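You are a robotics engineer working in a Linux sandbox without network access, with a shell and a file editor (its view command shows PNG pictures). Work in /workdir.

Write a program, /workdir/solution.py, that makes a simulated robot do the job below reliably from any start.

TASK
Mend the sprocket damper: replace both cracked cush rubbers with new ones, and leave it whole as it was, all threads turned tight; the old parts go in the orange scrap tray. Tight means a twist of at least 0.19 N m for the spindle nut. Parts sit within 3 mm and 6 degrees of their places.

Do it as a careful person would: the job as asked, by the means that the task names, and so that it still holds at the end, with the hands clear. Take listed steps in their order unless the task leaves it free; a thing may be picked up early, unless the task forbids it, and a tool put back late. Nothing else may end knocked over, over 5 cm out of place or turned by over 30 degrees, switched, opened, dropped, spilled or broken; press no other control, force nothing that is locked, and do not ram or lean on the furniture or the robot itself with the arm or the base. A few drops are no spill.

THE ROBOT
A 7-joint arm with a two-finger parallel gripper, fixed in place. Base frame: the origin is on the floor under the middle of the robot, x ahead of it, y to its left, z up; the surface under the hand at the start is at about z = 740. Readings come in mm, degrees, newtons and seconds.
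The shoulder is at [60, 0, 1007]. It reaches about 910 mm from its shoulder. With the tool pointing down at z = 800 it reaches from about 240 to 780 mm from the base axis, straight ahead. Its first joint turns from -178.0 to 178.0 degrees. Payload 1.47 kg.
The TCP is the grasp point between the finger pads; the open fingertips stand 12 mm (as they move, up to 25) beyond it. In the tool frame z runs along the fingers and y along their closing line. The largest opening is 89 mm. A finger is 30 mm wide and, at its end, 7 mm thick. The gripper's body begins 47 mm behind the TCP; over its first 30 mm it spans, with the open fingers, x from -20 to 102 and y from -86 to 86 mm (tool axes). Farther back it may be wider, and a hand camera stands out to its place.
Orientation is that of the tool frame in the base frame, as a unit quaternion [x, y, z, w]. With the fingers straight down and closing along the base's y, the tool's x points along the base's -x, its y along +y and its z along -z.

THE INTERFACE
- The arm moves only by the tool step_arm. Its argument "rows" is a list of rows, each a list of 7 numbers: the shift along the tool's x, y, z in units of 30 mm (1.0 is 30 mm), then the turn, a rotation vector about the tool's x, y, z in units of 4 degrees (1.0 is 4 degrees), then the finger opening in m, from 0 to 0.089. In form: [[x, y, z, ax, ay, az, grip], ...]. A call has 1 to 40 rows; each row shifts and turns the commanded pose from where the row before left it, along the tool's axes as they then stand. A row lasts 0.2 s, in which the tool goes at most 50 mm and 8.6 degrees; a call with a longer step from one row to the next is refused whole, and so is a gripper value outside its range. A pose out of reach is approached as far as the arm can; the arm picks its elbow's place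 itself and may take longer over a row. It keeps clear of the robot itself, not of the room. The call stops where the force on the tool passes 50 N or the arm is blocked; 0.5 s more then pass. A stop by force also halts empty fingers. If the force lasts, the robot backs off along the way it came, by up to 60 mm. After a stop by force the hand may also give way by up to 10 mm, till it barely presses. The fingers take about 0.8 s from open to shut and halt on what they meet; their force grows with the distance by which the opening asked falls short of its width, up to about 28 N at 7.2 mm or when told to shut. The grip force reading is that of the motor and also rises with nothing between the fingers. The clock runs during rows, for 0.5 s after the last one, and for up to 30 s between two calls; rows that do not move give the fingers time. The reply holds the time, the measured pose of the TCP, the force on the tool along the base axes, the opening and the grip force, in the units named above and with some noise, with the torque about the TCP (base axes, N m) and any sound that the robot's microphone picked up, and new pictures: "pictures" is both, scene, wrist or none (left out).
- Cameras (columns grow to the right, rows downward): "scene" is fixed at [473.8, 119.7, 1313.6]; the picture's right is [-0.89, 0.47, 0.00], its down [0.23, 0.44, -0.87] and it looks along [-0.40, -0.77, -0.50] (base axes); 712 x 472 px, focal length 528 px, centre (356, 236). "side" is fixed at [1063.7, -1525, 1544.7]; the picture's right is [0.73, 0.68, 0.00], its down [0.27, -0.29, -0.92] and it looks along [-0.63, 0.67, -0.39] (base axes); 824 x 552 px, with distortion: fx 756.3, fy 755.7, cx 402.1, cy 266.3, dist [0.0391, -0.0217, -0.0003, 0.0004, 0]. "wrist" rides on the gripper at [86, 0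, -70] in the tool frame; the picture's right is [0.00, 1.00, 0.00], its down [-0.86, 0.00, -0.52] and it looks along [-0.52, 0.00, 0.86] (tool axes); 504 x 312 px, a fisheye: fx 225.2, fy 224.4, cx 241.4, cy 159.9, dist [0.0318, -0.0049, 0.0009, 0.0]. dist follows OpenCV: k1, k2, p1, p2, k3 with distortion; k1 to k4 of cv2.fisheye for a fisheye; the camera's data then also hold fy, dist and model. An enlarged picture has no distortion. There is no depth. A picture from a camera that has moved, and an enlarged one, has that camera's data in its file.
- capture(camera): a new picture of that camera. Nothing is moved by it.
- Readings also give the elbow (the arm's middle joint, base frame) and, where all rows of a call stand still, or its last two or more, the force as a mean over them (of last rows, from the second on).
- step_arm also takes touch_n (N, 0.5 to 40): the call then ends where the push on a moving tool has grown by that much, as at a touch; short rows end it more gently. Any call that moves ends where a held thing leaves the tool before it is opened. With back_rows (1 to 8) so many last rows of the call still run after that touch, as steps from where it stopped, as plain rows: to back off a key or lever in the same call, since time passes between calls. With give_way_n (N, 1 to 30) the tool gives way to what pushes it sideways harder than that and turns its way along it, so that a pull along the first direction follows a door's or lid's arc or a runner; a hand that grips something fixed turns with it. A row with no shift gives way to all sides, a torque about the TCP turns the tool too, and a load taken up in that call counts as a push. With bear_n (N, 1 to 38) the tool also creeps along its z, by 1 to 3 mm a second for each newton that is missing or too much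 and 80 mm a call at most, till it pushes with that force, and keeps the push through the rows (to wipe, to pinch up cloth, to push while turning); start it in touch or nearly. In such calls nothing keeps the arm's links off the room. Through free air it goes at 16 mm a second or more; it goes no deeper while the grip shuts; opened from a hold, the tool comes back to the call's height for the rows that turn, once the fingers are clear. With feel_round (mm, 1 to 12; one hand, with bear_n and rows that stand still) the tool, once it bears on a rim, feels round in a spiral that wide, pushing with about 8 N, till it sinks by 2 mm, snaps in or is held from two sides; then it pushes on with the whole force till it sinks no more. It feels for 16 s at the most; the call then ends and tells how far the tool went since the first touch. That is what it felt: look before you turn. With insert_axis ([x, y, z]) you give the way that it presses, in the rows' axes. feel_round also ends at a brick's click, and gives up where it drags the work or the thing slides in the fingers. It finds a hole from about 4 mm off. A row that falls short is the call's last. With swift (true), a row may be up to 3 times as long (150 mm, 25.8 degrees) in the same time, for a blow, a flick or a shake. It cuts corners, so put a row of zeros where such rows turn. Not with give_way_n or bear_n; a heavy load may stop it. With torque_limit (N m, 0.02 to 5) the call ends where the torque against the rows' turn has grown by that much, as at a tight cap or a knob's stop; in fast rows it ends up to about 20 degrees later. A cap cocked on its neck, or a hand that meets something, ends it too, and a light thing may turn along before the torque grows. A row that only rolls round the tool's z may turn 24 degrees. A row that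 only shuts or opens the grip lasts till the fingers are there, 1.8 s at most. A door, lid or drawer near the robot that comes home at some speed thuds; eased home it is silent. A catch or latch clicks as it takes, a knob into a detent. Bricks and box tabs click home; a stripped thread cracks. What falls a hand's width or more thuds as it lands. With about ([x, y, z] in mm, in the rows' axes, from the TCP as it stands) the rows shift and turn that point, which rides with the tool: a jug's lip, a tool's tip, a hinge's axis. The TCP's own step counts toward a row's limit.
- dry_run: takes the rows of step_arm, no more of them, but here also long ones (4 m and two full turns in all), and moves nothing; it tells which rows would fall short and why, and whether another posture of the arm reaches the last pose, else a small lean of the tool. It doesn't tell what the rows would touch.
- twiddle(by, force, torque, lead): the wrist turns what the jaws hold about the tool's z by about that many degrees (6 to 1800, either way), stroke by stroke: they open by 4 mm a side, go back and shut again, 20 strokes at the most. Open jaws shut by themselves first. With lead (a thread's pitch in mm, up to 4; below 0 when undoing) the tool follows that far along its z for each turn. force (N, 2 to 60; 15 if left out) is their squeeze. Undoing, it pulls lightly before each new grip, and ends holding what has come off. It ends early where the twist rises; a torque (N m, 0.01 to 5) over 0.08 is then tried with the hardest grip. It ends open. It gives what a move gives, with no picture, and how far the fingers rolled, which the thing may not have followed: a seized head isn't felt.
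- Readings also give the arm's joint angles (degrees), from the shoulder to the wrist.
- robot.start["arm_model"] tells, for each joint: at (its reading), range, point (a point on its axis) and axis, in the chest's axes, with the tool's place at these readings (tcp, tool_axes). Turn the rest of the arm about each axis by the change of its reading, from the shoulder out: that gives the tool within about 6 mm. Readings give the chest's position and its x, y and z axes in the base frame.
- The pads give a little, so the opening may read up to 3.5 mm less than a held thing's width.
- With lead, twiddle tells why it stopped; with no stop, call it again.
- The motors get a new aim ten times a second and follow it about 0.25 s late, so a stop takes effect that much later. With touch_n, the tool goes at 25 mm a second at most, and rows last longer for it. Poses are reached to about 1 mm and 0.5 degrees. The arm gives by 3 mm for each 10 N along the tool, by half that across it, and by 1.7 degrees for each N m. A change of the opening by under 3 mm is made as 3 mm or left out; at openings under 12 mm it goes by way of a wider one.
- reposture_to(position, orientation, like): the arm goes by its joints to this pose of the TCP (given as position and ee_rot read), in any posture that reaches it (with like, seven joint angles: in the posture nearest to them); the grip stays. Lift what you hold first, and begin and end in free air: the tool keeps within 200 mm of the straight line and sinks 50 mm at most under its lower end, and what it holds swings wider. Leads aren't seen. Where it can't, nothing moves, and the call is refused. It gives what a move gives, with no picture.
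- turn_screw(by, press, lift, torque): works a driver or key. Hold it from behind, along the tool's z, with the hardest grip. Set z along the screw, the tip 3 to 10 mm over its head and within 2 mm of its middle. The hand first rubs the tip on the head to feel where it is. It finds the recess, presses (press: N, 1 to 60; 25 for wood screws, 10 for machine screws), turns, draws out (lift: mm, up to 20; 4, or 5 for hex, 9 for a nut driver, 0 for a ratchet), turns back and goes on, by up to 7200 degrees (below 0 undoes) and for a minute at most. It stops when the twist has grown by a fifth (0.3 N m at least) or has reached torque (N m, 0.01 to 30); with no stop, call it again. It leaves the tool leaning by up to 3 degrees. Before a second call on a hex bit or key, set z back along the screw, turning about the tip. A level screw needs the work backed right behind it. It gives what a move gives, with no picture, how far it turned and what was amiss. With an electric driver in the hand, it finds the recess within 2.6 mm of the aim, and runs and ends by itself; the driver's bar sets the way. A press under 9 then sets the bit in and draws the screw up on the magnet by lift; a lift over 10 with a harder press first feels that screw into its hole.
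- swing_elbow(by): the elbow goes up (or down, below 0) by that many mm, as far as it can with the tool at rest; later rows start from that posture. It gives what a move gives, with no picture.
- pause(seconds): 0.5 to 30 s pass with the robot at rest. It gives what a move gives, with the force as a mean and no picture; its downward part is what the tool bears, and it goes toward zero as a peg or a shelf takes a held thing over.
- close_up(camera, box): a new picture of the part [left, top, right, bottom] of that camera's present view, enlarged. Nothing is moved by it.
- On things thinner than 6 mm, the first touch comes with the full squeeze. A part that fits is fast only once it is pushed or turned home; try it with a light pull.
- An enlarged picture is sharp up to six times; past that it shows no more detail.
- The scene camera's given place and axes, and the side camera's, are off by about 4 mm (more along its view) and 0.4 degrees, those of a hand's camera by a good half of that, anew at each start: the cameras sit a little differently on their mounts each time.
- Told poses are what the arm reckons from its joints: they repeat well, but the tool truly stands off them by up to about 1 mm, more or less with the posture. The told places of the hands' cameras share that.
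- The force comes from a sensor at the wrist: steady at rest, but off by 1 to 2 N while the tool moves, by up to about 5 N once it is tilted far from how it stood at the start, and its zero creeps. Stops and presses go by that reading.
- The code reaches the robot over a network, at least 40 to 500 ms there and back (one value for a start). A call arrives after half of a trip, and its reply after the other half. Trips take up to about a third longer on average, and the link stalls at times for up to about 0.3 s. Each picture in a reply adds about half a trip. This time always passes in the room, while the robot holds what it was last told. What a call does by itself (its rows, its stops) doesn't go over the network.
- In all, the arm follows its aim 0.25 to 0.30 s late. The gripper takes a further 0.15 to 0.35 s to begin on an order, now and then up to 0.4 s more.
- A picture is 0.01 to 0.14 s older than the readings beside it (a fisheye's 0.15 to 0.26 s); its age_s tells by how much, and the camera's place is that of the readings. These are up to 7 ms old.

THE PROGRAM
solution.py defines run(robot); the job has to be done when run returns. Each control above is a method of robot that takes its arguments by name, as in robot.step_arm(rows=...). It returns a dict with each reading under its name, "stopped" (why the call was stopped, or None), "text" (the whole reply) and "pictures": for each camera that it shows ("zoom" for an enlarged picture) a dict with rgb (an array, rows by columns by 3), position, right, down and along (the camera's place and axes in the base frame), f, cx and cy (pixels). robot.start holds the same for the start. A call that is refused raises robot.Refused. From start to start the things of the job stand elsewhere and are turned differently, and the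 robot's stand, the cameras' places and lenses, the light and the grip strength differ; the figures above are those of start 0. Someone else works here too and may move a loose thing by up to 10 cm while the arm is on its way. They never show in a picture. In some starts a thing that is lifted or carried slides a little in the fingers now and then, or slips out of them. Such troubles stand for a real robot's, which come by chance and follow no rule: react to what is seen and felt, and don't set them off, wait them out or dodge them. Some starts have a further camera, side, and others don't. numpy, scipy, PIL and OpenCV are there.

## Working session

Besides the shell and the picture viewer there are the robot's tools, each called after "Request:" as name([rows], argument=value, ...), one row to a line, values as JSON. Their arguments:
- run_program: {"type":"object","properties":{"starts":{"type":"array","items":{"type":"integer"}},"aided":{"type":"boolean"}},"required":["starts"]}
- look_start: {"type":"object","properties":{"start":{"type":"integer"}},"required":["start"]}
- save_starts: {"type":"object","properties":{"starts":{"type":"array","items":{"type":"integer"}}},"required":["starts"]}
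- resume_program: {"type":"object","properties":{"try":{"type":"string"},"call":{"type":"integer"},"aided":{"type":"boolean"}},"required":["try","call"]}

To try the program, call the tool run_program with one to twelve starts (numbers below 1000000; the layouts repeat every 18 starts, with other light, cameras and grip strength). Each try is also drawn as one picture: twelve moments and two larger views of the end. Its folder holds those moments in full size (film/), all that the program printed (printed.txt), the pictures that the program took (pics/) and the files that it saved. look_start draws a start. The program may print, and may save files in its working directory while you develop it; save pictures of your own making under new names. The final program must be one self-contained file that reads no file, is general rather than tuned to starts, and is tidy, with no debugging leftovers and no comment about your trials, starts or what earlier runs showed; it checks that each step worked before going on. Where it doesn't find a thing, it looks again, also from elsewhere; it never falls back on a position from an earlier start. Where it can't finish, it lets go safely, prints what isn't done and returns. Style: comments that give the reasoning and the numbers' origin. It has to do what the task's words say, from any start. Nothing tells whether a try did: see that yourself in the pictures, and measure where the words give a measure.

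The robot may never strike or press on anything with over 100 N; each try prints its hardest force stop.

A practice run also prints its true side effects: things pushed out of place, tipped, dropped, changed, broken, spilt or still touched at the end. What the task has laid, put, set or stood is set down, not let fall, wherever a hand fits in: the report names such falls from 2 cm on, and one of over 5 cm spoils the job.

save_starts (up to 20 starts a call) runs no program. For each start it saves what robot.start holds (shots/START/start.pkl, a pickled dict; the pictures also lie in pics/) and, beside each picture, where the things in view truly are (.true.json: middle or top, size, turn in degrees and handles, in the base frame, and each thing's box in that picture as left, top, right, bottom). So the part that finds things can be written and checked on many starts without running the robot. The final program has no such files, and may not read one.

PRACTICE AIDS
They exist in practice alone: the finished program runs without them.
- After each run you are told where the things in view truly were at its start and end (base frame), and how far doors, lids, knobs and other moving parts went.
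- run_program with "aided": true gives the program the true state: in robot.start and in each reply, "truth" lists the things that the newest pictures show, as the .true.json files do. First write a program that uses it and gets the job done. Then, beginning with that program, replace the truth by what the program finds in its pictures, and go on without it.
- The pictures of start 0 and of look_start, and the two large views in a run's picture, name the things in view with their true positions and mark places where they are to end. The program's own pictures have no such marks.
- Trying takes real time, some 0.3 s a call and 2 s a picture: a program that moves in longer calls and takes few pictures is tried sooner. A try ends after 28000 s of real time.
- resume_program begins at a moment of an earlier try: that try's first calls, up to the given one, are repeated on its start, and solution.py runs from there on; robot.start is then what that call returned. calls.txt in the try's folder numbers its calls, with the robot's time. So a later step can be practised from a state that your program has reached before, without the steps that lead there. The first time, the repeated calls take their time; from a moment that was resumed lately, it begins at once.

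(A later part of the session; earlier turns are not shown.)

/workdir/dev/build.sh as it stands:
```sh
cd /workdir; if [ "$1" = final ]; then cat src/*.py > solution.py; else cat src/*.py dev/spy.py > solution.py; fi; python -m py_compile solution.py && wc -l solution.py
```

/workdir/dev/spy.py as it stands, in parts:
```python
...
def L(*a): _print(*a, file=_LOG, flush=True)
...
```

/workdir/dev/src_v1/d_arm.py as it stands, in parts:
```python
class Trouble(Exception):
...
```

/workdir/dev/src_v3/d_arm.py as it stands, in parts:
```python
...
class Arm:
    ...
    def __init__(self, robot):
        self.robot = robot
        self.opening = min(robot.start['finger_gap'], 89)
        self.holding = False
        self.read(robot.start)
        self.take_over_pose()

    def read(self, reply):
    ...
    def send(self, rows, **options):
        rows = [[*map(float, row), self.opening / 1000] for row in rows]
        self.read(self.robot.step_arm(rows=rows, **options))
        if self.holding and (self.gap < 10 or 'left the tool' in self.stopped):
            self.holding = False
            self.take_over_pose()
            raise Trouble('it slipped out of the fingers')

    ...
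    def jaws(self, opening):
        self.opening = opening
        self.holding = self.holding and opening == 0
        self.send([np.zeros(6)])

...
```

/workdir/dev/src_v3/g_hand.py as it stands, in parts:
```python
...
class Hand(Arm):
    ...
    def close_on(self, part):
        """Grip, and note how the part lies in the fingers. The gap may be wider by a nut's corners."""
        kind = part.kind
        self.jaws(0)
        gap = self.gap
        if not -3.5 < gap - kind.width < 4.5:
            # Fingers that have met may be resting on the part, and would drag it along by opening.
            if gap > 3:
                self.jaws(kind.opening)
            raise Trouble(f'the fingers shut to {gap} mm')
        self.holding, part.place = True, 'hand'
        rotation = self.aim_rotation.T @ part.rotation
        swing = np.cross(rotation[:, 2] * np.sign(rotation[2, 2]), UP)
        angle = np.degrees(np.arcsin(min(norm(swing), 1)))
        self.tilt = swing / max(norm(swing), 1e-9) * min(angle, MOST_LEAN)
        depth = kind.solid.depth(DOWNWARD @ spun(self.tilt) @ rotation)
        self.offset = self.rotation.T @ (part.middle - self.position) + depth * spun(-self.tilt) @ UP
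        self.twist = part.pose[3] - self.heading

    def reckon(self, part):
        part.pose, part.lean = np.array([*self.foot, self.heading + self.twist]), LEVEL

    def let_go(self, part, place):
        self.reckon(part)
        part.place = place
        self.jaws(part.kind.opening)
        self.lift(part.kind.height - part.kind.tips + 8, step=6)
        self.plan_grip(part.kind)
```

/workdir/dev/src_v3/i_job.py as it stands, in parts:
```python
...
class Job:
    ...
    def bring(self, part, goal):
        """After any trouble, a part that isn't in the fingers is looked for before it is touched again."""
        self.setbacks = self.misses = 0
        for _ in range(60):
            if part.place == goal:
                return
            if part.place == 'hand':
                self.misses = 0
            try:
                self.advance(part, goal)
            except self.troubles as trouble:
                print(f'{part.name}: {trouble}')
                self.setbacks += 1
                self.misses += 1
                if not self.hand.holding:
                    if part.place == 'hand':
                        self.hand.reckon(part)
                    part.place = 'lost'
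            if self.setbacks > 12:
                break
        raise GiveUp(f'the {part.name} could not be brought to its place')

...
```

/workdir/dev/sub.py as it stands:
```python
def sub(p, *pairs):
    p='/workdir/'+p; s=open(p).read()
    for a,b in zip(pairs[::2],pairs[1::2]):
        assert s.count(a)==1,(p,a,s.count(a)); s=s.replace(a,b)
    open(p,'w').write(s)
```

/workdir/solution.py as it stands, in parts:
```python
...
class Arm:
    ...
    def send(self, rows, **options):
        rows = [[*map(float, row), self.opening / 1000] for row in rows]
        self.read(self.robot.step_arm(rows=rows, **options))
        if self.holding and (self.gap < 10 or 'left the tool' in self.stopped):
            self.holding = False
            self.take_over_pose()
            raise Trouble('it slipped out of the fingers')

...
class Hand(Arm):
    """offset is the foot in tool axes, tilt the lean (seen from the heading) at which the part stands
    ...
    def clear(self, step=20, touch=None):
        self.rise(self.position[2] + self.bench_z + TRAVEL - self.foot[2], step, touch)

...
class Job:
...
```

Request:
run_program(starts=[127,128,129,130,131,132,133,134,135])

```text
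start 127: the program ran to its end; ended at 945 s after 298 calls; force stops 0; side effects: none; picture: runs/044_start127/film.png
truly, at the start (base frame, mm): black cush rubber middle [274.0, -343.0, 753.0], turned 85.0 degrees; black cush rubber middle [506.0, -400.0, 819.0], turned 180.0 degrees; black cush rubber middle [462.0, -289.0, 753.0], turned 10.0 degrees; sprocket carrier middle [480.0, -435.0, 840.0], turned 180.0 degrees; wheel spacer middle [480.0, -435.0, 874.0], turned 180.0 degrees; spindle washer middle [480.0, -435.0, 884.0], turned 180.0 degrees; spindle nut middle [480.0, -435.0, 893.0], turned 180.0 degrees; cracked cush rubber middle [522.0, -449.0, 819.0], turned 180.0 degrees; cracked cush rubber middle [454.0, -399.0, 819.0], turned 180.0 degrees; w scrap top [260.0, -463.0, 744.0], turned -179.0 degrees
truly, at the end (base frame, mm): black cush rubber middle [522.0, -449.0, 819.0], turned 74.0 degrees; black cush rubber middle [506.0, -400.0, 819.0], turned 180.0 degrees; black cush rubber middle [455.0, -400.0, 819.0], turned 0.0 degrees; sprocket carrier middle [480.0, -435.0, 840.0], turned 179.0 degrees; wheel spacer middle [479.0, -435.0, 874.0], turned -136.0 degrees; spindle washer middle [479.0, -435.0, 884.0], turned -146.0 degrees; spindle nut middle [480.0, -435.0, 893.0], turned -73.0 degrees; cracked cush rubber middle [288.0, -464.0, 757.0], turned 170.0 degrees; cracked cush rubber middle [233.0, -465.0, 757.0], turned 25.0 degrees; w scrap top [260.0, -463.0, 744.0], turned -179.0 degrees; orange scrap tray middle [260.0, -463.0, 755.0], turned -179.0 degrees; sprocket damper leaflet middle [431.0, -647.0, 873.0], turned 179.0 degrees
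Done: both rubbers are replaced, the nut is tight, and the old rubbers are in the tray.

start 128: the program ran to its end; ended at 879 s after 304 calls; force stops 0; side effects: none; picture: runs/044_start128/film.png
truly, at the start (base frame, mm): black cush rubber middle [421.0, 49.0, 753.0], turned 73.0 degrees; black cush rubber middle [420.0, 286.0, 819.0], turned -45.0 degrees; black cush rubber middle [409.0, 126.0, 753.0], turned 167.0 degrees; black cush rubber middle [502.0, 273.0, 819.0], turned -45.0 degrees; sprocket carrier middle [463.0, 293.0, 840.0], turned -45.0 degrees; wheel spacer middle [463.0, 293.0, 874.0], turned -45.0 degrees; spindle washer middle [463.0, 293.0, 884.0], turned -45.0 degrees; spindle nut middle [463.0, 293.0, 893.0], turned -45.0 degrees; cracked cush rubber middle [456.0, 250.0, 819.0], turned -45.0 degrees; w scrap top [562.0, 124.0, 744.0], turned -48.0 degrees
truly, at the end (base frame, mm): black cush rubber middle [456.0, 250.0, 819.0], turned 37.0 degrees; black cush rubber middle [420.0, 286.0, 819.0], turned -45.0 degrees; black cush rubber middle [443.0, 333.0, 819.0], turned -173.0 degrees; black cush rubber middle [502.0, 273.0, 819.0], turned -45.0 degrees; sprocket carrier middle [463.0, 293.0, 840.0], turned -46.0 degrees; wheel spacer middle [463.0, 293.0, 874.0], turned -147.0 degrees; spindle washer middle [464.0, 294.0, 884.0], turned -51.0 degrees; spindle nut middle [463.0, 293.0, 893.0], turned -162.0 degrees; cracked cush rubber middle [580.0, 107.0, 757.0], turned -5.0 degrees; cracked cush rubber middle [538.0, 138.0, 757.0], turned -25.0 degrees; w scrap top [562.0, 124.0, 744.0], turned -48.0 degrees; orange scrap tray middle [562.0, 124.0, 755.0], turned -48.0 degrees; sprocket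 damper leaflet middle [598.0, 443.0, 873.0], turned -47.0 degrees
Done: both rubbers are replaced, the nut is tight, and the old rubbers are in the tray.

start 129: the program ran to its end; ended at 971 s after 330 calls; force stops 0; side effects: none; picture: runs/044_start129/film.png
truly, at the start (base frame, mm): black cush rubber middle [408.0, -61.0, 753.0], turned -42.0 degrees; black cush rubber middle [535.0, -322.0, 819.0], turned 135.0 degrees; black cush rubber middle [492.0, -157.0, 753.0], turned -136.0 degrees; black cush rubber middle [452.0, -309.0, 819.0], turned 135.0 degrees; sprocket carrier middle [492.0, -329.0, 840.0], turned 135.0 degrees; wheel spacer middle [492.0, -329.0, 874.0], turned 135.0 degrees; spindle washer middle [492.0, -329.0, 884.0], turned 135.0 degrees; spindle nut middle [492.0, -329.0, 893.0], turned 135.0 degrees; cracked cush rubber middle [498.0, -285.0, 819.0], turned 135.0 degrees; w scrap top [350.0, -186.0, 744.0], turned 138.0 degrees; orange scrap tray middle [350.0, -186.0, 755.0], turned 138.0 degrees; sprocket damper leaflet middle [327.0, -454.0, 873.0], turned 137.0 degrees
truly, at the end (base frame, mm): black cush rubber middle [511.0, -368.0, 819.0], turned -7.0 degrees; black cush rubber middle [535.0, -322.0, 819.0], turned 135.0 degrees; black cush rubber middle [499.0, -286.0, 819.0], turned -102.0 degrees; black cush rubber middle [452.0, -309.0, 819.0], turned 135.0 degrees; sprocket carrier middle [491.0, -329.0, 840.0], turned 134.0 degrees; wheel spacer middle [492.0, -329.0, 874.0], turned 164.0 degrees; spindle washer middle [491.0, -329.0, 884.0], turned 136.0 degrees; spindle nut middle [492.0, -329.0, 893.0], turned -135.0 degrees; cracked cush rubber middle [340.0, -165.0, 757.0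], turned 126.0 degrees; cracked cush rubber middle [369.0, -204.0, 757.0], turned -135.0 degrees; w scrap top [350.0, -186.0, 744.0], turned 138.0 degrees; orange scrap tray middle [350.0, -186.0, 755.0], turned 138.0 degrees; sprocket damper leaflet middle [327.0, -454.0, 873.0], turned 137.0 degrees
new rubber: the fingers did not come down beside it
Done: both rubbers are replaced, the nut is tight, and the old rubbers are in the tray.

start 130: the program ran to its end; ended at 871 s after 303 calls; force stops 0; side effects: none; picture: runs/044_start130/film.png
truly, at the start (base frame, mm): black cush rubber middle [183.0, -636.0, 819.0], turned -135.0 degrees; black cush rubber middle [-40.0, -548.0, 753.0], turned 71.0 degrees; black cush rubber middle [-128.0, -630.0, 753.0], turned 127.0 degrees; black cush rubber middle [132.0, -644.0, 819.0], turned -135.0 degrees; sprocket carrier middle [152.0, -605.0, 840.0], turned -135.0 degrees; wheel spacer middle [152.0, -605.0, 874.0], turned -135.0 degrees; spindle washer middle [152.0, -605.0, 884.0], turned -135.0 degrees; spindle nut middle [152.0, -605.0, 893.0], turned -135.0 degrees; cracked cush rubber middle [109.0, -598.0, 819.0], turned -135.0 degrees; w scrap top [35.0, -743.0, 744.0], turned -146.0 degrees; sprocket damper leaflet middle [306.0, -745.0, 873.0], turned -135.0 degrees
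truly, at the end (base frame, mm): black cush rubber middle [183.0, -636.0, 819.0], turned -135.0 degrees; black cush rubber middle [192.0, -585.0, 819.0], turned 40.0 degrees; black cush rubber middle [109.0, -598.0, 819.0], turned 92.0 degrees; black cush rubber middle [132.0, -644.0, 819.0], turned -135.0 degrees; sprocket carrier middle [152.0, -604.0, 840.0], turned -135.0 degrees; wheel spacer middle [152.0, -605.0, 874.0], turned -107.0 degrees; spindle washer middle [152.0, -604.0, 884.0], turned -114.0 degrees; spindle nut middle [152.0, -605.0, 893.0], turned -12.0 degrees; cracked cush rubber middle [48.0, -715.0, 757.0], turned -45.0 degrees; cracked cush rubber middle [4.0, -744.0, 757.0], turned -70.0 degrees; w scrap top [35.0, -743.0, 744.0], turned -146.0 degrees; orange scrap tray middle [35.0, -743.0, 755.0], turned -146.0 degrees; sprocket damper leaflet middle [306.0, -745.0, 873.0], turned -135.0 degrees
Done: both rubbers are replaced, the nut is tight, and the old rubbers are in the tray.

start 131: the program ran to its end; ended at 337 s after 93 calls; force stops 0; side effects: none; picture: runs/044_start131/film.png
truly, at the start (base frame, mm): black cush rubber middle [228.0, -327.0, 753.0], turned 54.0 degrees; black cush rubber middle [506.0, -400.0, 819.0], turned 180.0 degrees; black cush rubber middle [284.0, -313.0, 753.0], turned 163.0 degrees; black cush rubber middle [438.0, -449.0, 819.0], turned 180.0 degrees; sprocket carrier middle [480.0, -435.0, 840.0], turned 180.0 degrees; wheel spacer middle [480.0, -435.0, 874.0], turned 180.0 degrees; spindle washer middle [480.0, -435.0, 884.0], turned 180.0 degrees; spindle nut middle [480.0, -435.0, 893.0], turned 180.0 degrees; cracked cush rubber middle [454.0, -399.0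, 819.0], turned 180.0 degrees; w scrap top [276.0, -471.0, 744.0], turned 168.0 degrees; orange scrap tray middle [276.0, -471.0, 755.0], turned 168.0 degrees
truly, at the end (base frame, mm): black cush rubber middle [228.0, -327.0, 753.0], turned 54.0 degrees; black cush rubber middle [506.0, -400.0, 819.0], turned 180.0 degrees; black cush rubber middle [284.0, -313.0, 753.0], turned 163.0 degrees; black cush rubber middle [438.0, -449.0, 819.0], turned 180.0 degrees; sprocket carrier middle [480.0, -435.0, 840.0], turned 179.0 degrees; wheel spacer middle [481.0, -279.0, 748.0], turned -178.0 degrees; spindle washer middle [402.0, -304.0, 742.0], turned -131.0 degrees; spindle nut middle [349.0, -355.0, 747.0], turned -65.0 degrees; cracked cush rubber middle [454.0, -399.0, 819.0], turned 180.0 degrees; w scrap top [276.0, -471.0, 744.0], turned 168.0 degrees; sprocket damper leaflet middle [519.0, -652.0, 873.0], turned -180.0 degrees; orange scrap tray middle [276.0, -471.0, 755.0], turned 168.0 degrees
carrier: it slipped out of the fingers
carrier: the hand is caught under something
carrier: the hand is caught under something
carrier: the hand is caught under something
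carrier: the hand is caught under something
carrier: the hand is caught under something
carrier: the hand is caught under something
carrier: the hand is caught under something
carrier: the hand is caught under something
carrier: the hand is caught under something
carrier: the hand is caught under something
carrier: the hand is caught under something
carrier: the hand is caught under something
Not done: the carrier could not be brought to its place. the new rubber is not fitted; the new rubber is not fitted; the carrier is not fitted; the spacer is not fitted; the washer is not fitted; the nut is not fitted

start 132: the program ran to its end; ended at 1045 s after 351 calls; force stops 0; side effects: none; picture: runs/044_start132/film.png
truly, at the start (base frame, mm): black cush rubber middle [431.0, 4.0, 753.0], turned 173.0 degrees; black cush rubber middle [549.0, 256.0, 819.0], turned -90.0 degrees; black cush rubber middle [437.0, 262.0, 753.0], turned 141.0 degrees; black cush rubber middle [599.0, 188.0, 819.0], turned -90.0 degrees; sprocket carrier middle [585.0, 230.0, 840.0], turned -90.0 degrees; wheel spacer middle [585.0, 230.0, 874.0], turned -90.0 degrees; spindle washer middle [585.0, 230.0, 884.0], turned -90.0 degrees; spindle nut middle [585.0, 230.0, 893.0], turned -90.0 degrees; cracked cush rubber middle [549.0, 204.0, 819.0], turned -90.0 degrees; w scrap top [586.0, 35.0, 744.0], turned -79.0 degrees; orange scrap tray middle [586.0, 35.0, 755.0], turned -79.0 degrees
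truly, at the end (base frame, mm): black cush rubber middle [599.0, 272.0, 819.0], turned 178.0 degrees; black cush rubber middle [549.0, 256.0, 819.0], turned -90.0 degrees; black cush rubber middle [550.0, 204.0, 819.0], turned 109.0 degrees; black cush rubber middle [599.0, 188.0, 819.0], turned -90.0 degrees; sprocket carrier middle [585.0, 230.0, 840.0], turned -91.0 degrees; wheel spacer middle [585.0, 230.0, 874.0], turned -38.0 degrees; spindle washer middle [585.0, 230.0, 884.0], turned 127.0 degrees; spindle nut middle [585.0, 230.0, 893.0], turned 131.0 degrees; cracked cush rubber middle [594.0, 11.0, 757.0], turned -94.0 degrees; cracked cush rubber middle [573.0, 61.0, 757.0], turned -61.0 degrees; w scrap top [586.0, 35.0, 744.0], turned -79.0 degrees; orange scrap tray middle [586.0, 35.0, 755.0], turned -79.0 degrees; sprocket damper leaflet middle [793.0, 236.0, 873.0], turned -89.0 degrees
nut: it slipped out of the fingers
carrier: the fingers shut to 0.0 mm
Done: both rubbers are replaced, the nut is tight, and the old rubbers are in the tray.

start 133: the program ran to its end; ended at 1116 s after 324 calls; force stops 0; side effects: none; picture: runs/044_start133/film.png
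truly, at the start (base frame, mm): black cush rubber middle [291.0, 327.0, 753.0], turned 165.0 degrees; black cush rubber middle [399.0, 506.0, 819.0], turned -90.0 degrees; black cush rubber middle [244.0, 215.0, 753.0], turned 167.0 degrees; black cush rubber middle [449.0, 438.0, 819.0], turned -90.0 degrees; sprocket carrier middle [435.0, 480.0, 840.0], turned -90.0 degrees; wheel spacer middle [435.0, 480.0, 874.0], turned -90.0 degrees; spindle washer middle [435.0, 480.0, 884.0], turned -90.0 degrees; spindle nut middle [435.0, 480.0, 893.0], turned -90.0 degrees; cracked cush rubber middle [449.0, 522.0, 819.0], turned -90.0 degrees; cracked cush rubber middle [399.0, 454.0, 819.0], turned -90.0 degrees; w scrap top [448.0, 292.0, 744.0], turned 123.0 degrees; orange scrap tray middle [448.0, 292.0, 755.0], turned 123.0 degrees
truly, at the end (base frame, mm): black cush rubber middle [449.0, 522.0, 819.0], turned 141.0 degrees; black cush rubber middle [399.0, 506.0, 819.0], turned -90.0 degrees; black cush rubber middle [400.0, 454.0, 819.0], turned 132.0 degrees; black cush rubber middle [449.0, 438.0, 819.0], turned -90.0 degrees; sprocket carrier middle [435.0, 480.0, 840.0], turned -90.0 degrees; wheel spacer middle [435.0, 480.0, 874.0], turned -122.0 degrees; spindle washer middle [435.0, 480.0, 884.0], turned -95.0 degrees; spindle nut middle [435.0, 480.0, 893.0], turned -173.0 degrees; cracked cush rubber middle [463.0, 272.0, 757.0], turned 109.0 degrees; cracked cush rubber middle [435.0, 314.0, 757.0], turned -30.0 degrees; w scrap top [448.0, 292.0, 744.0], turned 123.0 degrees; orange scrap tray middle [448.0, 292.0, 755.0], turned 123.0 degrees; sprocket damper leaflet middle [647.0, 525.0, 873.0], turned -90.0 degrees
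nut: it did not come off its thread
Done: both rubbers are replaced, the nut is tight, and the old rubbers are in the tray.

start 134: the program ran to its end; ended at 964 s after 299 calls; force stops 0; side effects: none; picture: runs/044_start134/film.png
truly, at the start (base frame, mm): black cush rubber middle [276.0, 302.0, 753.0], turned 135.0 degrees; black cush rubber middle [399.0, 506.0, 819.0], turned -90.0 degrees; black cush rubber middle [272.0, 422.0, 753.0], turned 170.0 degrees; black cush rubber middle [449.0, 438.0, 819.0], turned -90.0 degrees; sprocket carrier middle [435.0, 480.0, 840.0], turned -90.0 degrees; wheel spacer middle [435.0, 480.0, 874.0], turned -90.0 degrees; spindle washer middle [435.0, 480.0, 884.0], turned -90.0 degrees; spindle nut middle [435.0, 480.0, 893.0], turned -90.0 degrees; cracked cush rubber middle [399.0, 454.0, 819.0], turned -90.0 degrees; w scrap top [437.0, 254.0, 744.0], turned -88.0 degrees; orange scrap tray middle [437.0, 254.0, 755.0], turned -88.0 degrees; sprocket damper leaflet middle [635.0, 479.0, 873.0], turned -88.0 degrees
truly, at the end (base frame, mm): black cush rubber middle [400.0, 454.0, 819.0], turned 101.0 degrees; black cush rubber middle [399.0, 506.0, 819.0], turned -90.0 degrees; black cush rubber middle [449.0, 522.0, 819.0], turned 180.0 degrees; black cush rubber middle [449.0, 438.0, 819.0], turned -90.0 degrees; sprocket carrier middle [435.0, 480.0, 840.0], turned -90.0 degrees; wheel spacer middle [435.0, 480.0, 874.0], turned -82.0 degrees; spindle washer middle [435.0, 480.0, 884.0], turned -46.0 degrees; spindle nut middle [435.0, 480.0, 893.0], turned -99.0 degrees; cracked cush rubber middle [438.0, 225.0, 757.0], turned 77.0 degrees; cracked cush rubber middle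 [438.0, 284.0, 757.0], turned -66.0 degrees; w scrap top [437.0, 254.0, 744.0], turned -88.0 degrees; orange scrap tray middle [437.0, 254.0, 755.0], turned -88.0 degrees; sprocket damper leaflet middle [635.0, 479.0, 873.0], turned -88.0 degrees
Done: both rubbers are replaced, the nut is tight, and the old rubbers are in the tray.

start 135: the program ran to its end; ended at 938 s after 306 calls; force stops 0; side effects: none; picture: runs/044_start135/film.png
truly, at the start (base frame, mm): black cush rubber middle [324.0, 432.0, 753.0], turned -77.0 degrees; black cush rubber middle [44.0, 549.0, 819.0], turned 0.0 degrees; black cush rubber middle [158.0, 460.0, 753.0], turned -71.0 degrees; black cush rubber middle [112.0, 599.0, 819.0], turned 0.0 degrees; sprocket carrier middle [70.0, 585.0, 840.0], turned 0.0 degrees; wheel spacer middle [70.0, 585.0, 874.0], turned 0.0 degrees; spindle washer middle [70.0, 585.0, 884.0], turned 0.0 degrees; spindle nut middle [70.0, 585.0, 893.0], turned 0.0 degrees; cracked cush rubber middle [28.0, 599.0, 819.0], turned 0.0 degrees; cracked cush rubber middle [96.0, 549.0, 819.0], turned 0.0 degrees; w scrap top [280.0, 559.0, 744.0], turned -131.0 degrees; orange scrap tray middle [280.0, 559.0, 755.0], turned -131.0 degrees
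truly, at the end (base frame, mm): black cush rubber middle [96.0, 550.0, 819.0], turned -112.0 degrees; black cush rubber middle [44.0, 549.0, 819.0], turned 0.0 degrees; black cush rubber middle [28.0, 598.0, 819.0], turned -21.0 degrees; black cush rubber middle [112.0, 599.0, 819.0], turned 0.0 degrees; sprocket carrier middle [70.0, 585.0, 840.0], turned 1.0 degrees; wheel spacer middle [70.0, 585.0, 874.0], turned 5.0 degrees; spindle washer middle [70.0, 585.0, 884.0], turned -11.0 degrees; spindle nut middle [70.0, 585.0, 893.0], turned 98.0 degrees; cracked cush rubber middle [261.0, 541.0, 757.0], turned 95.0 degrees; cracked cush rubber middle [297.0, 581.0, 757.0], turned 73.0 degrees; w scrap top [280.0, 559.0, 744.0], turned -131.0 degrees; orange scrap tray middle [280.0, 559.0, 755.0], turned -131.0 degrees; sprocket damper leaflet middle [70.0, 801.0, 873.0], turned 0.0 degrees
Done: both rubbers are replaced, the nut is tight, and the old rubbers are in the tray.
```

```bash
cd /workdir; sed -n '/> take_off carrier/,$p' runs/044_start131/log.txt | cut -c1-170 | head -22; echo ...; tail -n 4 runs/044_start131/log.txt | cut -c1-150; echo; sed -n '/> take_off nut/,/> park nut/p' runs/044_start133/log.txt | grep -v 'gap 8[89]' | cut -c1-260 | head -30
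```

```text
> take_off carrier #73 t306
  HEAD 432 room 20 [ 480.3 -434.9  813.9]
      #74 t307 step 2  [480.5, -278.8, 986.6] F [0.0, 0.0, 0.0] gap 69.9 0.2 q1 -8 q7 -107.9 ez 1293  
      #75 t309 step 7  [480.2, -434.7, 986.3] F [-0.2, -0.1, 0.0] gap 69.9 0.1 q1 -2 q7 -117.5 ez 1244  
      #76 t310 step 5  [480.4, -435.1, 917.9] F [0.1, -0.1, 0.2] gap 69.9 0.1 q1 -2 q7 -117.4 ez 1239  
      #77 t312 step 3  [480.8, -435.1, 894.8] F [-0.1, 0.1, 0.4] gap 69.9 0.0 q1 -2 q7 -116.5 ez 1235  
      #78 t314 step 7 {'touch_n': 4} [480.7, -434.9, 872.6] F [-0.2, 0.2, 0.4] gap 69.9 0.1 q1 -2 q7 -116.8 ez 1231  
      #79 t316 step 1  [479.9, -434.8, 872.7] F [-0.7, 0.1, 1.0] gap 47.5 26.2 q1 -2 q7 -116.9 ez 1231  
  GRIP gap 47.5 offset [-0.1  0.3 58.8] tilt [-0.  0.  0.]
      #80 t318 step 10  [480.7, -435.2, 902.9] F [-0.3, 0.1, 0.3] gap 37.2 0.0 q1 -2 q7 -116.9 ez 1237 row 10: the held thing left the tool; the commanded pose is  
!! carrier: it slipped out of the fingers
      #81 t319 step 9 {'touch_n': 20} [479.9, -434.6, 902.6] F [-1.9, 1.4, 0.4] gap 14.8 25.3 q1 -2 q7 -117.0 ez 1237 row 3: TOUCH now lies on the row's line, as far alon
!! carrier: the hand is caught under something
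      #82 t321 step 9 {'touch_n': 20} [479.9, -434.6, 902.6] F [-2.5, 2.1, 0.3] gap 14.8 26.7 q1 -2 q7 -117.1 ez 1237 row 3: TOUCH now lies on the row's line, as far alon
!! carrier: the hand is caught under something
      #83 t322 step 9 {'touch_n': 20} [479.9, -434.6, 902.7] F [-2.2, 1.9, 0.4] gap 14.8 25.9 q1 -2 q7 -117.2 ez 1237 row 3: TOUCH now lies on the row's line, as far alon
!! carrier: the hand is caught under something
      #84 t324 step 9 {'touch_n': 20} [479.9, -434.6, 902.8] F [-2.9, 2.6, 0.3] gap 14.8 26.2 q1 -2 q7 -117.2 ez 1237 row 3: TOUCH now lies on the row's line, as far alon
!! carrier: the hand is caught under something
      #85 t325 step 9 {'touch_n': 20} [479.9, -434.6, 902.8] F [-3.0, 2.8, 0.3] gap 14.8 26.3 q1 -2 q7 -117.3 ez 1237 row 2: TOUCH now lies on the row's line, as far alon
!! carrier: the hand is caught under something
      #86 t326 step 9 {'touch_n': 20} [479.9, -434.6, 902.8] F [-3.2, 2.7, 0.4] gap 14.8 26.0 q1 -2 q7 -117.3 ez 1237 row 3: TOUCH now lies on the row's line, as far alon
...
!! carrier: the hand is caught under something
!! Not done: the carrier could not be brought to its place. the new rubber is not fitted; the new rubber is not fitted; the carrier is not fitted; the
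> stand_down #92 t335
      #93 t337 step 6 {'touch_n': 20} [479.9, -434.6, 903.7] F [-3.6, 3.0, -0.1] gap 14.8 25.7 q1 -2 q7 -117.3 ez 1238 row 2: TOUCH now lies on the ro

> take_off nut #22 t30
  HEAD 300 room 20 [435.5 480.  886. ]
      #23 t34 step 3  [435.5, 479.7, 958.2] F [-0.1, 0.0, 0.1] gap 40.2 0.0 q1 +23 q7 102.0 ez 1233  
      #24 t36 step 2  [435.5, 479.8, 958.3] F [-0.3, -0.2, 0.2] gap 40.2 0.1 q1 +23 q7 102.0 ez 1233  
      #25 t37 step 3  [435.3, 479.9, 932.2] F [-0.1, 0.0, 0.3] gap 40.2 0.0 q1 +23 q7 101.6 ez 1231  
      #26 t39 step 6 {'touch_n': 4} [435.7, 479.7, 913.6] F [0.0, 0.0, 0.3] gap 40.2 0.0 q1 +23 q7 101.7 ez 1228  
      #27 t41 step 1  [435.4, 479.6, 913.8] F [-0.5, 0.0, 0.1] gap 24.2 27.9 q1 +23 q7 101.7 ez 1228  
  GRIP gap 24.2 offset [-0.3 -0.3 27.8] tilt [-0.  0.  0.]
      #28 t94 twid 0 {'by': -720, 'lead': -1.5, 'torque': 0.6} [435.2, 479.4, 916.1] F [-0.3, 0.0, 0.3] gap 36.3 0.0 q1 -15 q7 -62.7 ez 1234  fingers rolled: -720.0 | strokes: 5
      #29 t156 twid 0 {'by': -720, 'lead': -1.5, 'torque': 0.6} [435.5, 479.7, 919.8] F [0.1, -0.1, 0.8] gap 36.3 0.1 q1 -20 q7 -61.1 ez 1230  fingers rolled: -720.0 | strokes: 6
      #30 t221 twid 0 {'by': -720, 'lead': -1.5, 'torque': 0.6} [435.6, 480.0, 923.2] F [0.0, 0.0, 0.5] gap 36.3 0.0 q1 -21 q7 -61.5 ez 1228  fingers rolled: -720.0 | strokes: 6
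      #31 t260 twid 0 {'by': -720, 'lead': -1.5, 'torque': 0.6} [437.2, 479.9, 923.8] F [-0.1, 0.1, 0.4] gap 36.7 0.0 q1 -7 q7 44.2 ez 1232 the twist at the wrist rose to the torque asked for fingers rolled: -178.0 | strokes: 5
!! nut: it did not come off its thread
      #32 t263 step 4 {'touch_n': 20} [437.2, 479.5, 955.8] F [-0.3, 0.2, 0.2] gap 36.7 0.1 q1 -7 q7 44.1 ez 1236  
> find nut #32 t263
  HEAD 0 room 20 [435.5 480.  886. ]
      #33 t264 step 3  [435.2, 480.0, 955.7] F [-0.1, 0.3, 0.5] gap 20.7 0.2 q1 -6 q7 54.5 ez 1241  
      #34 t266 step 2 {'touch_n': 3} [435.4, 479.3, 945.5] F [-0.3, 0.0, 0.7] gap 20.7 0.0 q1 -6 q7 54.6 ez 1239  
      #35 t268 step 15 {'touch_n': 2} [435.4, 480.4, 935.2] F [0.1, 0.0, 1.3] gap 20.7 0.4 q1 -6 q7 54.8 ez 1237 row 10: TOUCH now lies on the row's line, as far along as th 
  FELT 0.3
      #36 t269 step 1  [435.1, 479.5, 954.5] F [-0.2, 0.0, 0.1] gap 20.7 0.0 q1 -6 q7 54.7 ez 1240  
> sight_on_seat nut #36 t269
  FOUND ON SEAT nut True [435.5 480.  895.3  82.5] seat [435.5 480.  886.   30. ] score 0.88
> take_off nut #45 t285
  HEAD 173 room 20 [435.5 480.  895.3]
      #46 t287 step 1  [435.8, 480.1, 967.6] F [0.0, 0.1, 0.7] gap 39.8 0.1 q1 -26 q7 -109.4 ez 1230  
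      #47 t288 step 2  [435.7, 480.1, 967.6] F [0.0, 0.4, 0.7] gap 39.8 0.0 q1 -26 q7 -109.4 ez 1230  
      #48 t290 step 3  [435.8, 479.7, 940.7] F [0.0, 0.0, 0.4] gap 39.8 0.0 q1 -27 q7 -108.8 ez 1229  
      #49 t292 step 6 {'touch_n': 4} [436.0, 479.9, 922.9] F [-0.1, 0.1, 0.3] gap 39.8 0.0 q1 -27 q7 -108.3 ez 1226  
      #50 t294 step 1  [435.8, 479.6, 923.0] F [-0.7, -1.3, 0.6] gap 24.2 27.5 q1 -27 q7 -108.3 ez 1226  
```

```bash
cd /workdir && python - <<'EOF'
exec(open('dev/sub.py').read())
sub('src/d_arm.py','''        self.holding = False
        self.read(robot.start)
''','''        self.holding, self.held_gap = False, 0
        self.read(robot.start)
''',
'''        if self.holding and (self.gap < 10 or 'left the tool' in self.stopped):
''','''        # Even the spindle, on which emptied fingers may shut, is under three quarters as wide as any part.
        if self.holding and (self.gap < 0.75 * self.held_gap or 'left the tool' in self.stopped):
''')
sub('src/g_hand.py','''        gap = self.gap
        if not -3.5 < gap - kind.width < 4.5:
            # Fingers that have met may be resting on the part, and would drag it along by opening.
            if gap > 3:
                self.jaws(kind.opening)
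            raise Trouble(f'the fingers shut to {gap} mm')
        self.holding, part.place = True, 'hand'
''','''        if not -3.5 < self.gap - kind.width < 4.5:
            raise Trouble(f'the fingers shut to {self.gap} mm')
        self.holding, self.held_gap, part.place = True, self.gap, 'hand'
''',
'''    def let_go(self, part, place):
''','''    def lose(self, part):
        """Count the part as lost. Fingers that are shut on something, perhaps the spindle, are opened;
        those that have met may be resting on the part, and would drag it along by opening."""
        if part.place == 'hand':
            self.reckon(part)
        part.place = 'lost'
        if self.opening == 0 and self.gap > 3:
            self.jaws(part.kind.opening)

    def let_go(self, part, place):
''')
sub('src/i_job.py','''                    if part.place == 'hand':
                        self.hand.reckon(part)
                    part.place = 'lost'
''','''                    self.hand.lose(part)
''')
EOF
for f in runs/0{30,33,36,41,42,44}_*/log.txt; do awk -v f=$(echo $f | cut -d/ -f2) '/^> /{step=$2" "$3" "$4} /left the tool/{s=$0; match(s,/\[[^]]*\]/); p=substr(s,RSTART,RLENGTH); match(s,/gap [0-9.]+/); printf "%s | %s | %s %s", f, step, p, substr(s,RSTART,RLENGTH); w=1} /FOUND/&&w{print " ->", substr($0,9,70); w=0} END{if(w)print ""}' $f; done
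```

```text
030_start101 | park washer #48 | [418.4, -4.6, 951.7] gap 0.0 -> washer score 0.95 loose [403.9  -5.4 741.5] tilt 1 None
030_start101 | pick_up new rubber | [468.0, 265.4, 832.5] gap 0.0 -> new rubber score 0.47 astray [493.  271.  758.1] tilt 80 None
030_start101 | fit washer #535 | [631.1, 114.0, 934.6] gap 23.6 -> ON SEAT washer True [629.9 114.1 882.1   0. ] seat [629.9 114.1 882.1 
033_start114 | pick_up washer #247 | [449.5, 195.1, 787.4] gap 0.0 -> washer score 0.96 loose [449.4 196.2 740.9] tilt 0 None
033_start115 | pick_up spacer #255 | [331.6, 268.1, 832.1] gap 0.0 -> spacer score 0.79 loose [343.2 265.  746.6] tilt 2 None
033_start117 | pick_up nut #301 | [68.9, 448.5, 789.9] gap 0.0 -> nut score 0.88 loose [ 75.1 444.9 746.5] tilt 0 None
036_start122 | park washer #49 | [163.2, -459.6, 805.2] gap 0.0 -> washer score 0.98 loose [ 162.7 -458.5  741. ] tilt 0 None
036_start122 | pick_up spacer #260 | [102.8, -487.5, 844.3] gap 0.0 -> spacer score 0.80 loose [ 104.2 -468.7  747. ] tilt 1 None
044_start131 | take_off carrier #73 | [480.7, -435.2, 902.9] gap 37.2
044_start132 | park nut #34 | [581.1, 226.1, 959.3] gap 0.0 -> ON SEAT nut True [585.  230.  895.3 -19.1] seat [585.  230.  886.2  29
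```

```bash
cd /workdir && cat > dev/early.py <<'EOF'

# ---------------- dev: lose each part once while it is still on the spindle or in its cup ----------------
_done = set(); _cur = []
_take = Job.take_off
def _take2(j, part):
    _cur[:] = [part]
    try: return _take(j, part)
    finally: _cur.clear()
Job.take_off = _take2
_lift = Hand.lift
def _lift2(h, by, step):
    if _cur and h.holding and _cur[0].name not in _done:
        part = _cur[0]; _done.add(part.name)
        _lift(h, {'nut': 3, 'washer': 8, 'spacer': 19, 'carrier': 30}.get(part.name, 18), step)
        L('  DROP', part.name); h.holding = False; h.jaws(part.kind.opening); h.send([np.zeros(6)] * 4)
        h.holding = True; h.opening = 0; h.send([np.zeros(6)] * 8)
    return _lift(h, by, step)
Hand.lift = _lift2
EOF
cat src/*.py dev/spy.py dev/early.py > solution.py; python -m py_compile solution.py
```

```text
(no output)
```

Request:
run_program(starts=[131,14], aided=true)

```text
start 131: the program ran to its end; ended at 1164 s after 465 calls; force stops 0; side effects: none; picture: runs/045_start131/film.png
truly, at the start (base frame, mm): black cush rubber middle [228.0, -327.0, 753.0], turned 54.0 degrees; black cush rubber middle [506.0, -400.0, 819.0], turned 180.0 degrees; black cush rubber middle [284.0, -313.0, 753.0], turned 163.0 degrees; black cush rubber middle [438.0, -449.0, 819.0], turned 180.0 degrees; sprocket carrier middle [480.0, -435.0, 840.0], turned 180.0 degrees; wheel spacer middle [480.0, -435.0, 874.0], turned 180.0 degrees; spindle washer middle [480.0, -435.0, 884.0], turned 180.0 degrees; spindle nut middle [480.0, -435.0, 893.0], turned 180.0 degrees; cracked cush rubber middle [454.0, -399.0, 819.0], turned 180.0 degrees; w scrap top [276.0, -471.0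, 744.0], turned 168.0 degrees; orange scrap tray middle [276.0, -471.0, 755.0], turned 168.0 degrees
truly, at the end (base frame, mm): black cush rubber middle [522.0, -449.0, 819.0], turned 47.0 degrees; black cush rubber middle [506.0, -400.0, 819.0], turned 180.0 degrees; black cush rubber middle [454.0, -400.0, 819.0], turned 148.0 degrees; black cush rubber middle [438.0, -449.0, 819.0], turned 180.0 degrees; sprocket carrier middle [480.0, -435.0, 840.0], turned 180.0 degrees; wheel spacer middle [480.0, -435.0, 874.0], turned 165.0 degrees; spindle washer middle [480.0, -435.0, 884.0], turned -130.0 degrees; spindle nut middle [480.0, -435.0, 893.0], turned -66.0 degrees; cracked cush rubber middle [247.0, -468.0, 757.0], turned -145.0 degrees; cracked cush rubber middle [298.0, -480.0, 757.0], turned 180.0 degrees; w scrap top [276.0, -471.0, 744.0], turned 168.0 degrees; orange scrap tray middle [276.0, -471.0, 755.0], turned 168.0 degrees; sprocket damper leaflet middle [519.0, -652.0, 873.0], turned -180.0 degrees
washer: it slipped out of the fingers
spacer: it slipped out of the fingers
carrier: it slipped out of the fingers
cracked rubber: it slipped out of the fingers
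cracked rubber: stopped in row 2: the held thing left the tool; the commanded pose is now the measured one
new rubber: the fingers shut to 0.0 mm
Done: both rubbers are replaced, the nut is tight, and the old rubbers are in the tray.

start 14: the program ran to its end; ended at 1160 s after 411 calls; force stops 0; side effects: none; picture: runs/045_start14/film.png
truly, at the start (base frame, mm): black cush rubber middle [47.0, -606.0, 753.0], turned 17.0 degrees; black cush rubber middle [216.0, -561.0, 819.0], turned -135.0 degrees; black cush rubber middle [-66.0, -697.0, 753.0], turned -89.0 degrees; sprocket carrier middle [223.0, -604.0, 840.0], turned -135.0 degrees; wheel spacer middle [223.0, -604.0, 874.0], turned -135.0 degrees; spindle washer middle [223.0, -604.0, 884.0], turned -135.0 degrees; spindle nut middle [223.0, -604.0, 893.0], turned -135.0 degrees; cracked cush rubber middle [262.0, -584.0, 819.0], turned -135.0 degrees; cracked cush rubber middle [180.0, -598.0, 819.0], turned -135.0 degrees; w scrap top [62.0, -756.0, 744.0], turned -43.0 degrees
truly, at the end (base frame, mm): black cush rubber middle [262.0, -585.0, 819.0], turned -19.0 degrees; black cush rubber middle [216.0, -561.0, 819.0], turned -135.0 degrees; black cush rubber middle [180.0, -598.0, 819.0], turned 31.0 degrees; sprocket carrier middle [223.0, -605.0, 840.0], turned -135.0 degrees; wheel spacer middle [223.0, -605.0, 874.0], turned -151.0 degrees; spindle washer middle [223.0, -604.0, 884.0], turned -49.0 degrees; spindle nut middle [223.0, -604.0, 893.0], turned 33.0 degrees; cracked cush rubber middle [58.0, -724.0, 757.0], turned -61.0 degrees; cracked cush rubber middle [98.0, -760.0, 757.0], turned -65.0 degrees; w scrap top [64.0, -755.0, 744.0],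 turned -42.0 degrees; orange scrap tray middle [64.0, -755.0, 755.0], turned -42.0 degrees; sprocket damper leaflet middle [347.0, -773.0, 873.0], turned -137.0 degrees
washer: it slipped out of the fingers
spacer: it slipped out of the fingers
carrier: it slipped out of the fingers
cracked rubber: it slipped out of the fingers
Done: both rubbers are replaced, the nut is tight, and the old rubbers are in the tray.
```

```bash
cd /workdir && grep -A7 'DROP nut' runs/045_start14/log.txt | cut -c1-150; echo; grep -B8 -A3 '!! cracked rubber: stopped' runs/045_start131/log.txt | cut -c1-170; grep FOUND runs/045_start131/log.txt | cut -c1-130
```

```text
  DROP nut
      #33 t249 step 1  [223.0, -605.3, 932.7] F [-0.2, -0.2, -0.1] gap 40.4 0.1 q1 -2 q7 -160.2 ez 1224  
      #34 t250 step 4  [223.0, -605.3, 932.6] F [-0.4, -0.1, -0.2] gap 40.4 0.0 q1 -2 q7 -160.2 ez 1224  
      #35 t253 step 8  [222.9, -605.4, 932.7] F [-0.7, -0.3, -0.2] gap 24.0 27.8 q1 -2 q7 -160.3 ez 1224  
      #36 t256 step 10  [223.5, -605.6, 963.5] F [-0.4, -0.4, -0.5] gap 24.0 28.0 q1 -2 q7 -160.3 ez 1225  
> park nut #36 t256
  HEAD 65 room 23 [ 162.7 -460.1  740.3]
      #37 t259 step 7  [162.6, -459.8, 955.2] F [0.0, -0.3, -0.6] gap 24.0 28.2 q1 +1 q7 -142.6 ez 1299  

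  GRIP gap 27.0 offset [ 0.1  0.8 39.3] tilt [-0.  0.  0.]
      #191 t502 step 7  [454.5, -399.7, 863.3] F [0.0, -0.1, -0.1] gap 27.0 26.2 q1 -3 q7 -139.2 ez 1255  
  DROP cracked rubber
      #192 t503 step 1  [454.5, -399.7, 863.2] F [-0.1, 0.0, 0.0] gap 42.2 0.1 q1 -3 q7 -139.2 ez 1255  
      #193 t504 step 4  [454.4, -399.7, 863.1] F [-0.2, 0.0, 0.0] gap 42.2 0.0 q1 -3 q7 -139.2 ez 1255  
      #194 t507 step 8  [455.8, -399.4, 866.1] F [0.2, 1.5, 3.8] gap 0.0 20.2 q1 -3 q7 -139.2 ez 1255  
!! cracked rubber: it slipped out of the fingers
      #195 t508 step 11 {'touch_n': 20} [454.0, -399.3, 874.6] F [-0.1, 0.2, 0.2] gap 0.0 21.4 q1 -3 q7 -139.3 ez 1257 row 2: the held thing left the tool; the commanded 
!! cracked rubber: stopped in row 2: the held thing left the tool; the commanded pose is now the measured one
      #196 t512 step 10 {'touch_n': 20} [454.1, -398.7, 966.8] F [0.0, -0.2, -0.4] gap 0.0 21.0 q1 -3 q7 -139.6 ez 1271  
> find cracked rubber #196 t512
  HEAD 100 room 2 [ 454.5 -399.3  805.9]
  FOUND ON SEAT washer True [ 480.3 -434.9  881.8    0. ] seat [ 480.3 -434.9  881.9    0. ] score 0.63
  FOUND ON SEAT spacer True [ 480.3 -434.9  866.2    0. ] seat [ 480.3 -434.9  865.9    0. ] score 0.56
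  FOUND ON SEAT carrier True [ 480.3 -434.9  813.7   54.3] seat [ 480.3 -434.9  813.9   53.9] score 0.64
  FOUND ON SEAT cracked rubber False [ 456.8 -399.4  826.8    0.2] seat [ 454.5 -399.3  805.9    0. ] score 0.32
  FOUND cracked rubber score 0.60 astray [ 452.  -398.4  825.1] tilt 28 ('true', [451.0, -399.0, 825.0], 28, 'err', array([1. , 0.
  FOUND new rubber score 0.83 loose [ 192.3 -263.1  753.7] tilt 3 ('true', [192.0, -263.0, 753.0], 0, 'err', array([ 0.3, -0.1,  0
  FOUND ON SEAT carrier True [ 480.3 -434.9  813.9  413.7] seat [ 480.3 -434.9  813.9   53.9] score 0.63
```

```bash
cd /workdir && rm -rf dev/src_v3 && cp -r src dev/src_v3 && sh dev/build.sh
```

```text
1703 solution.py
```

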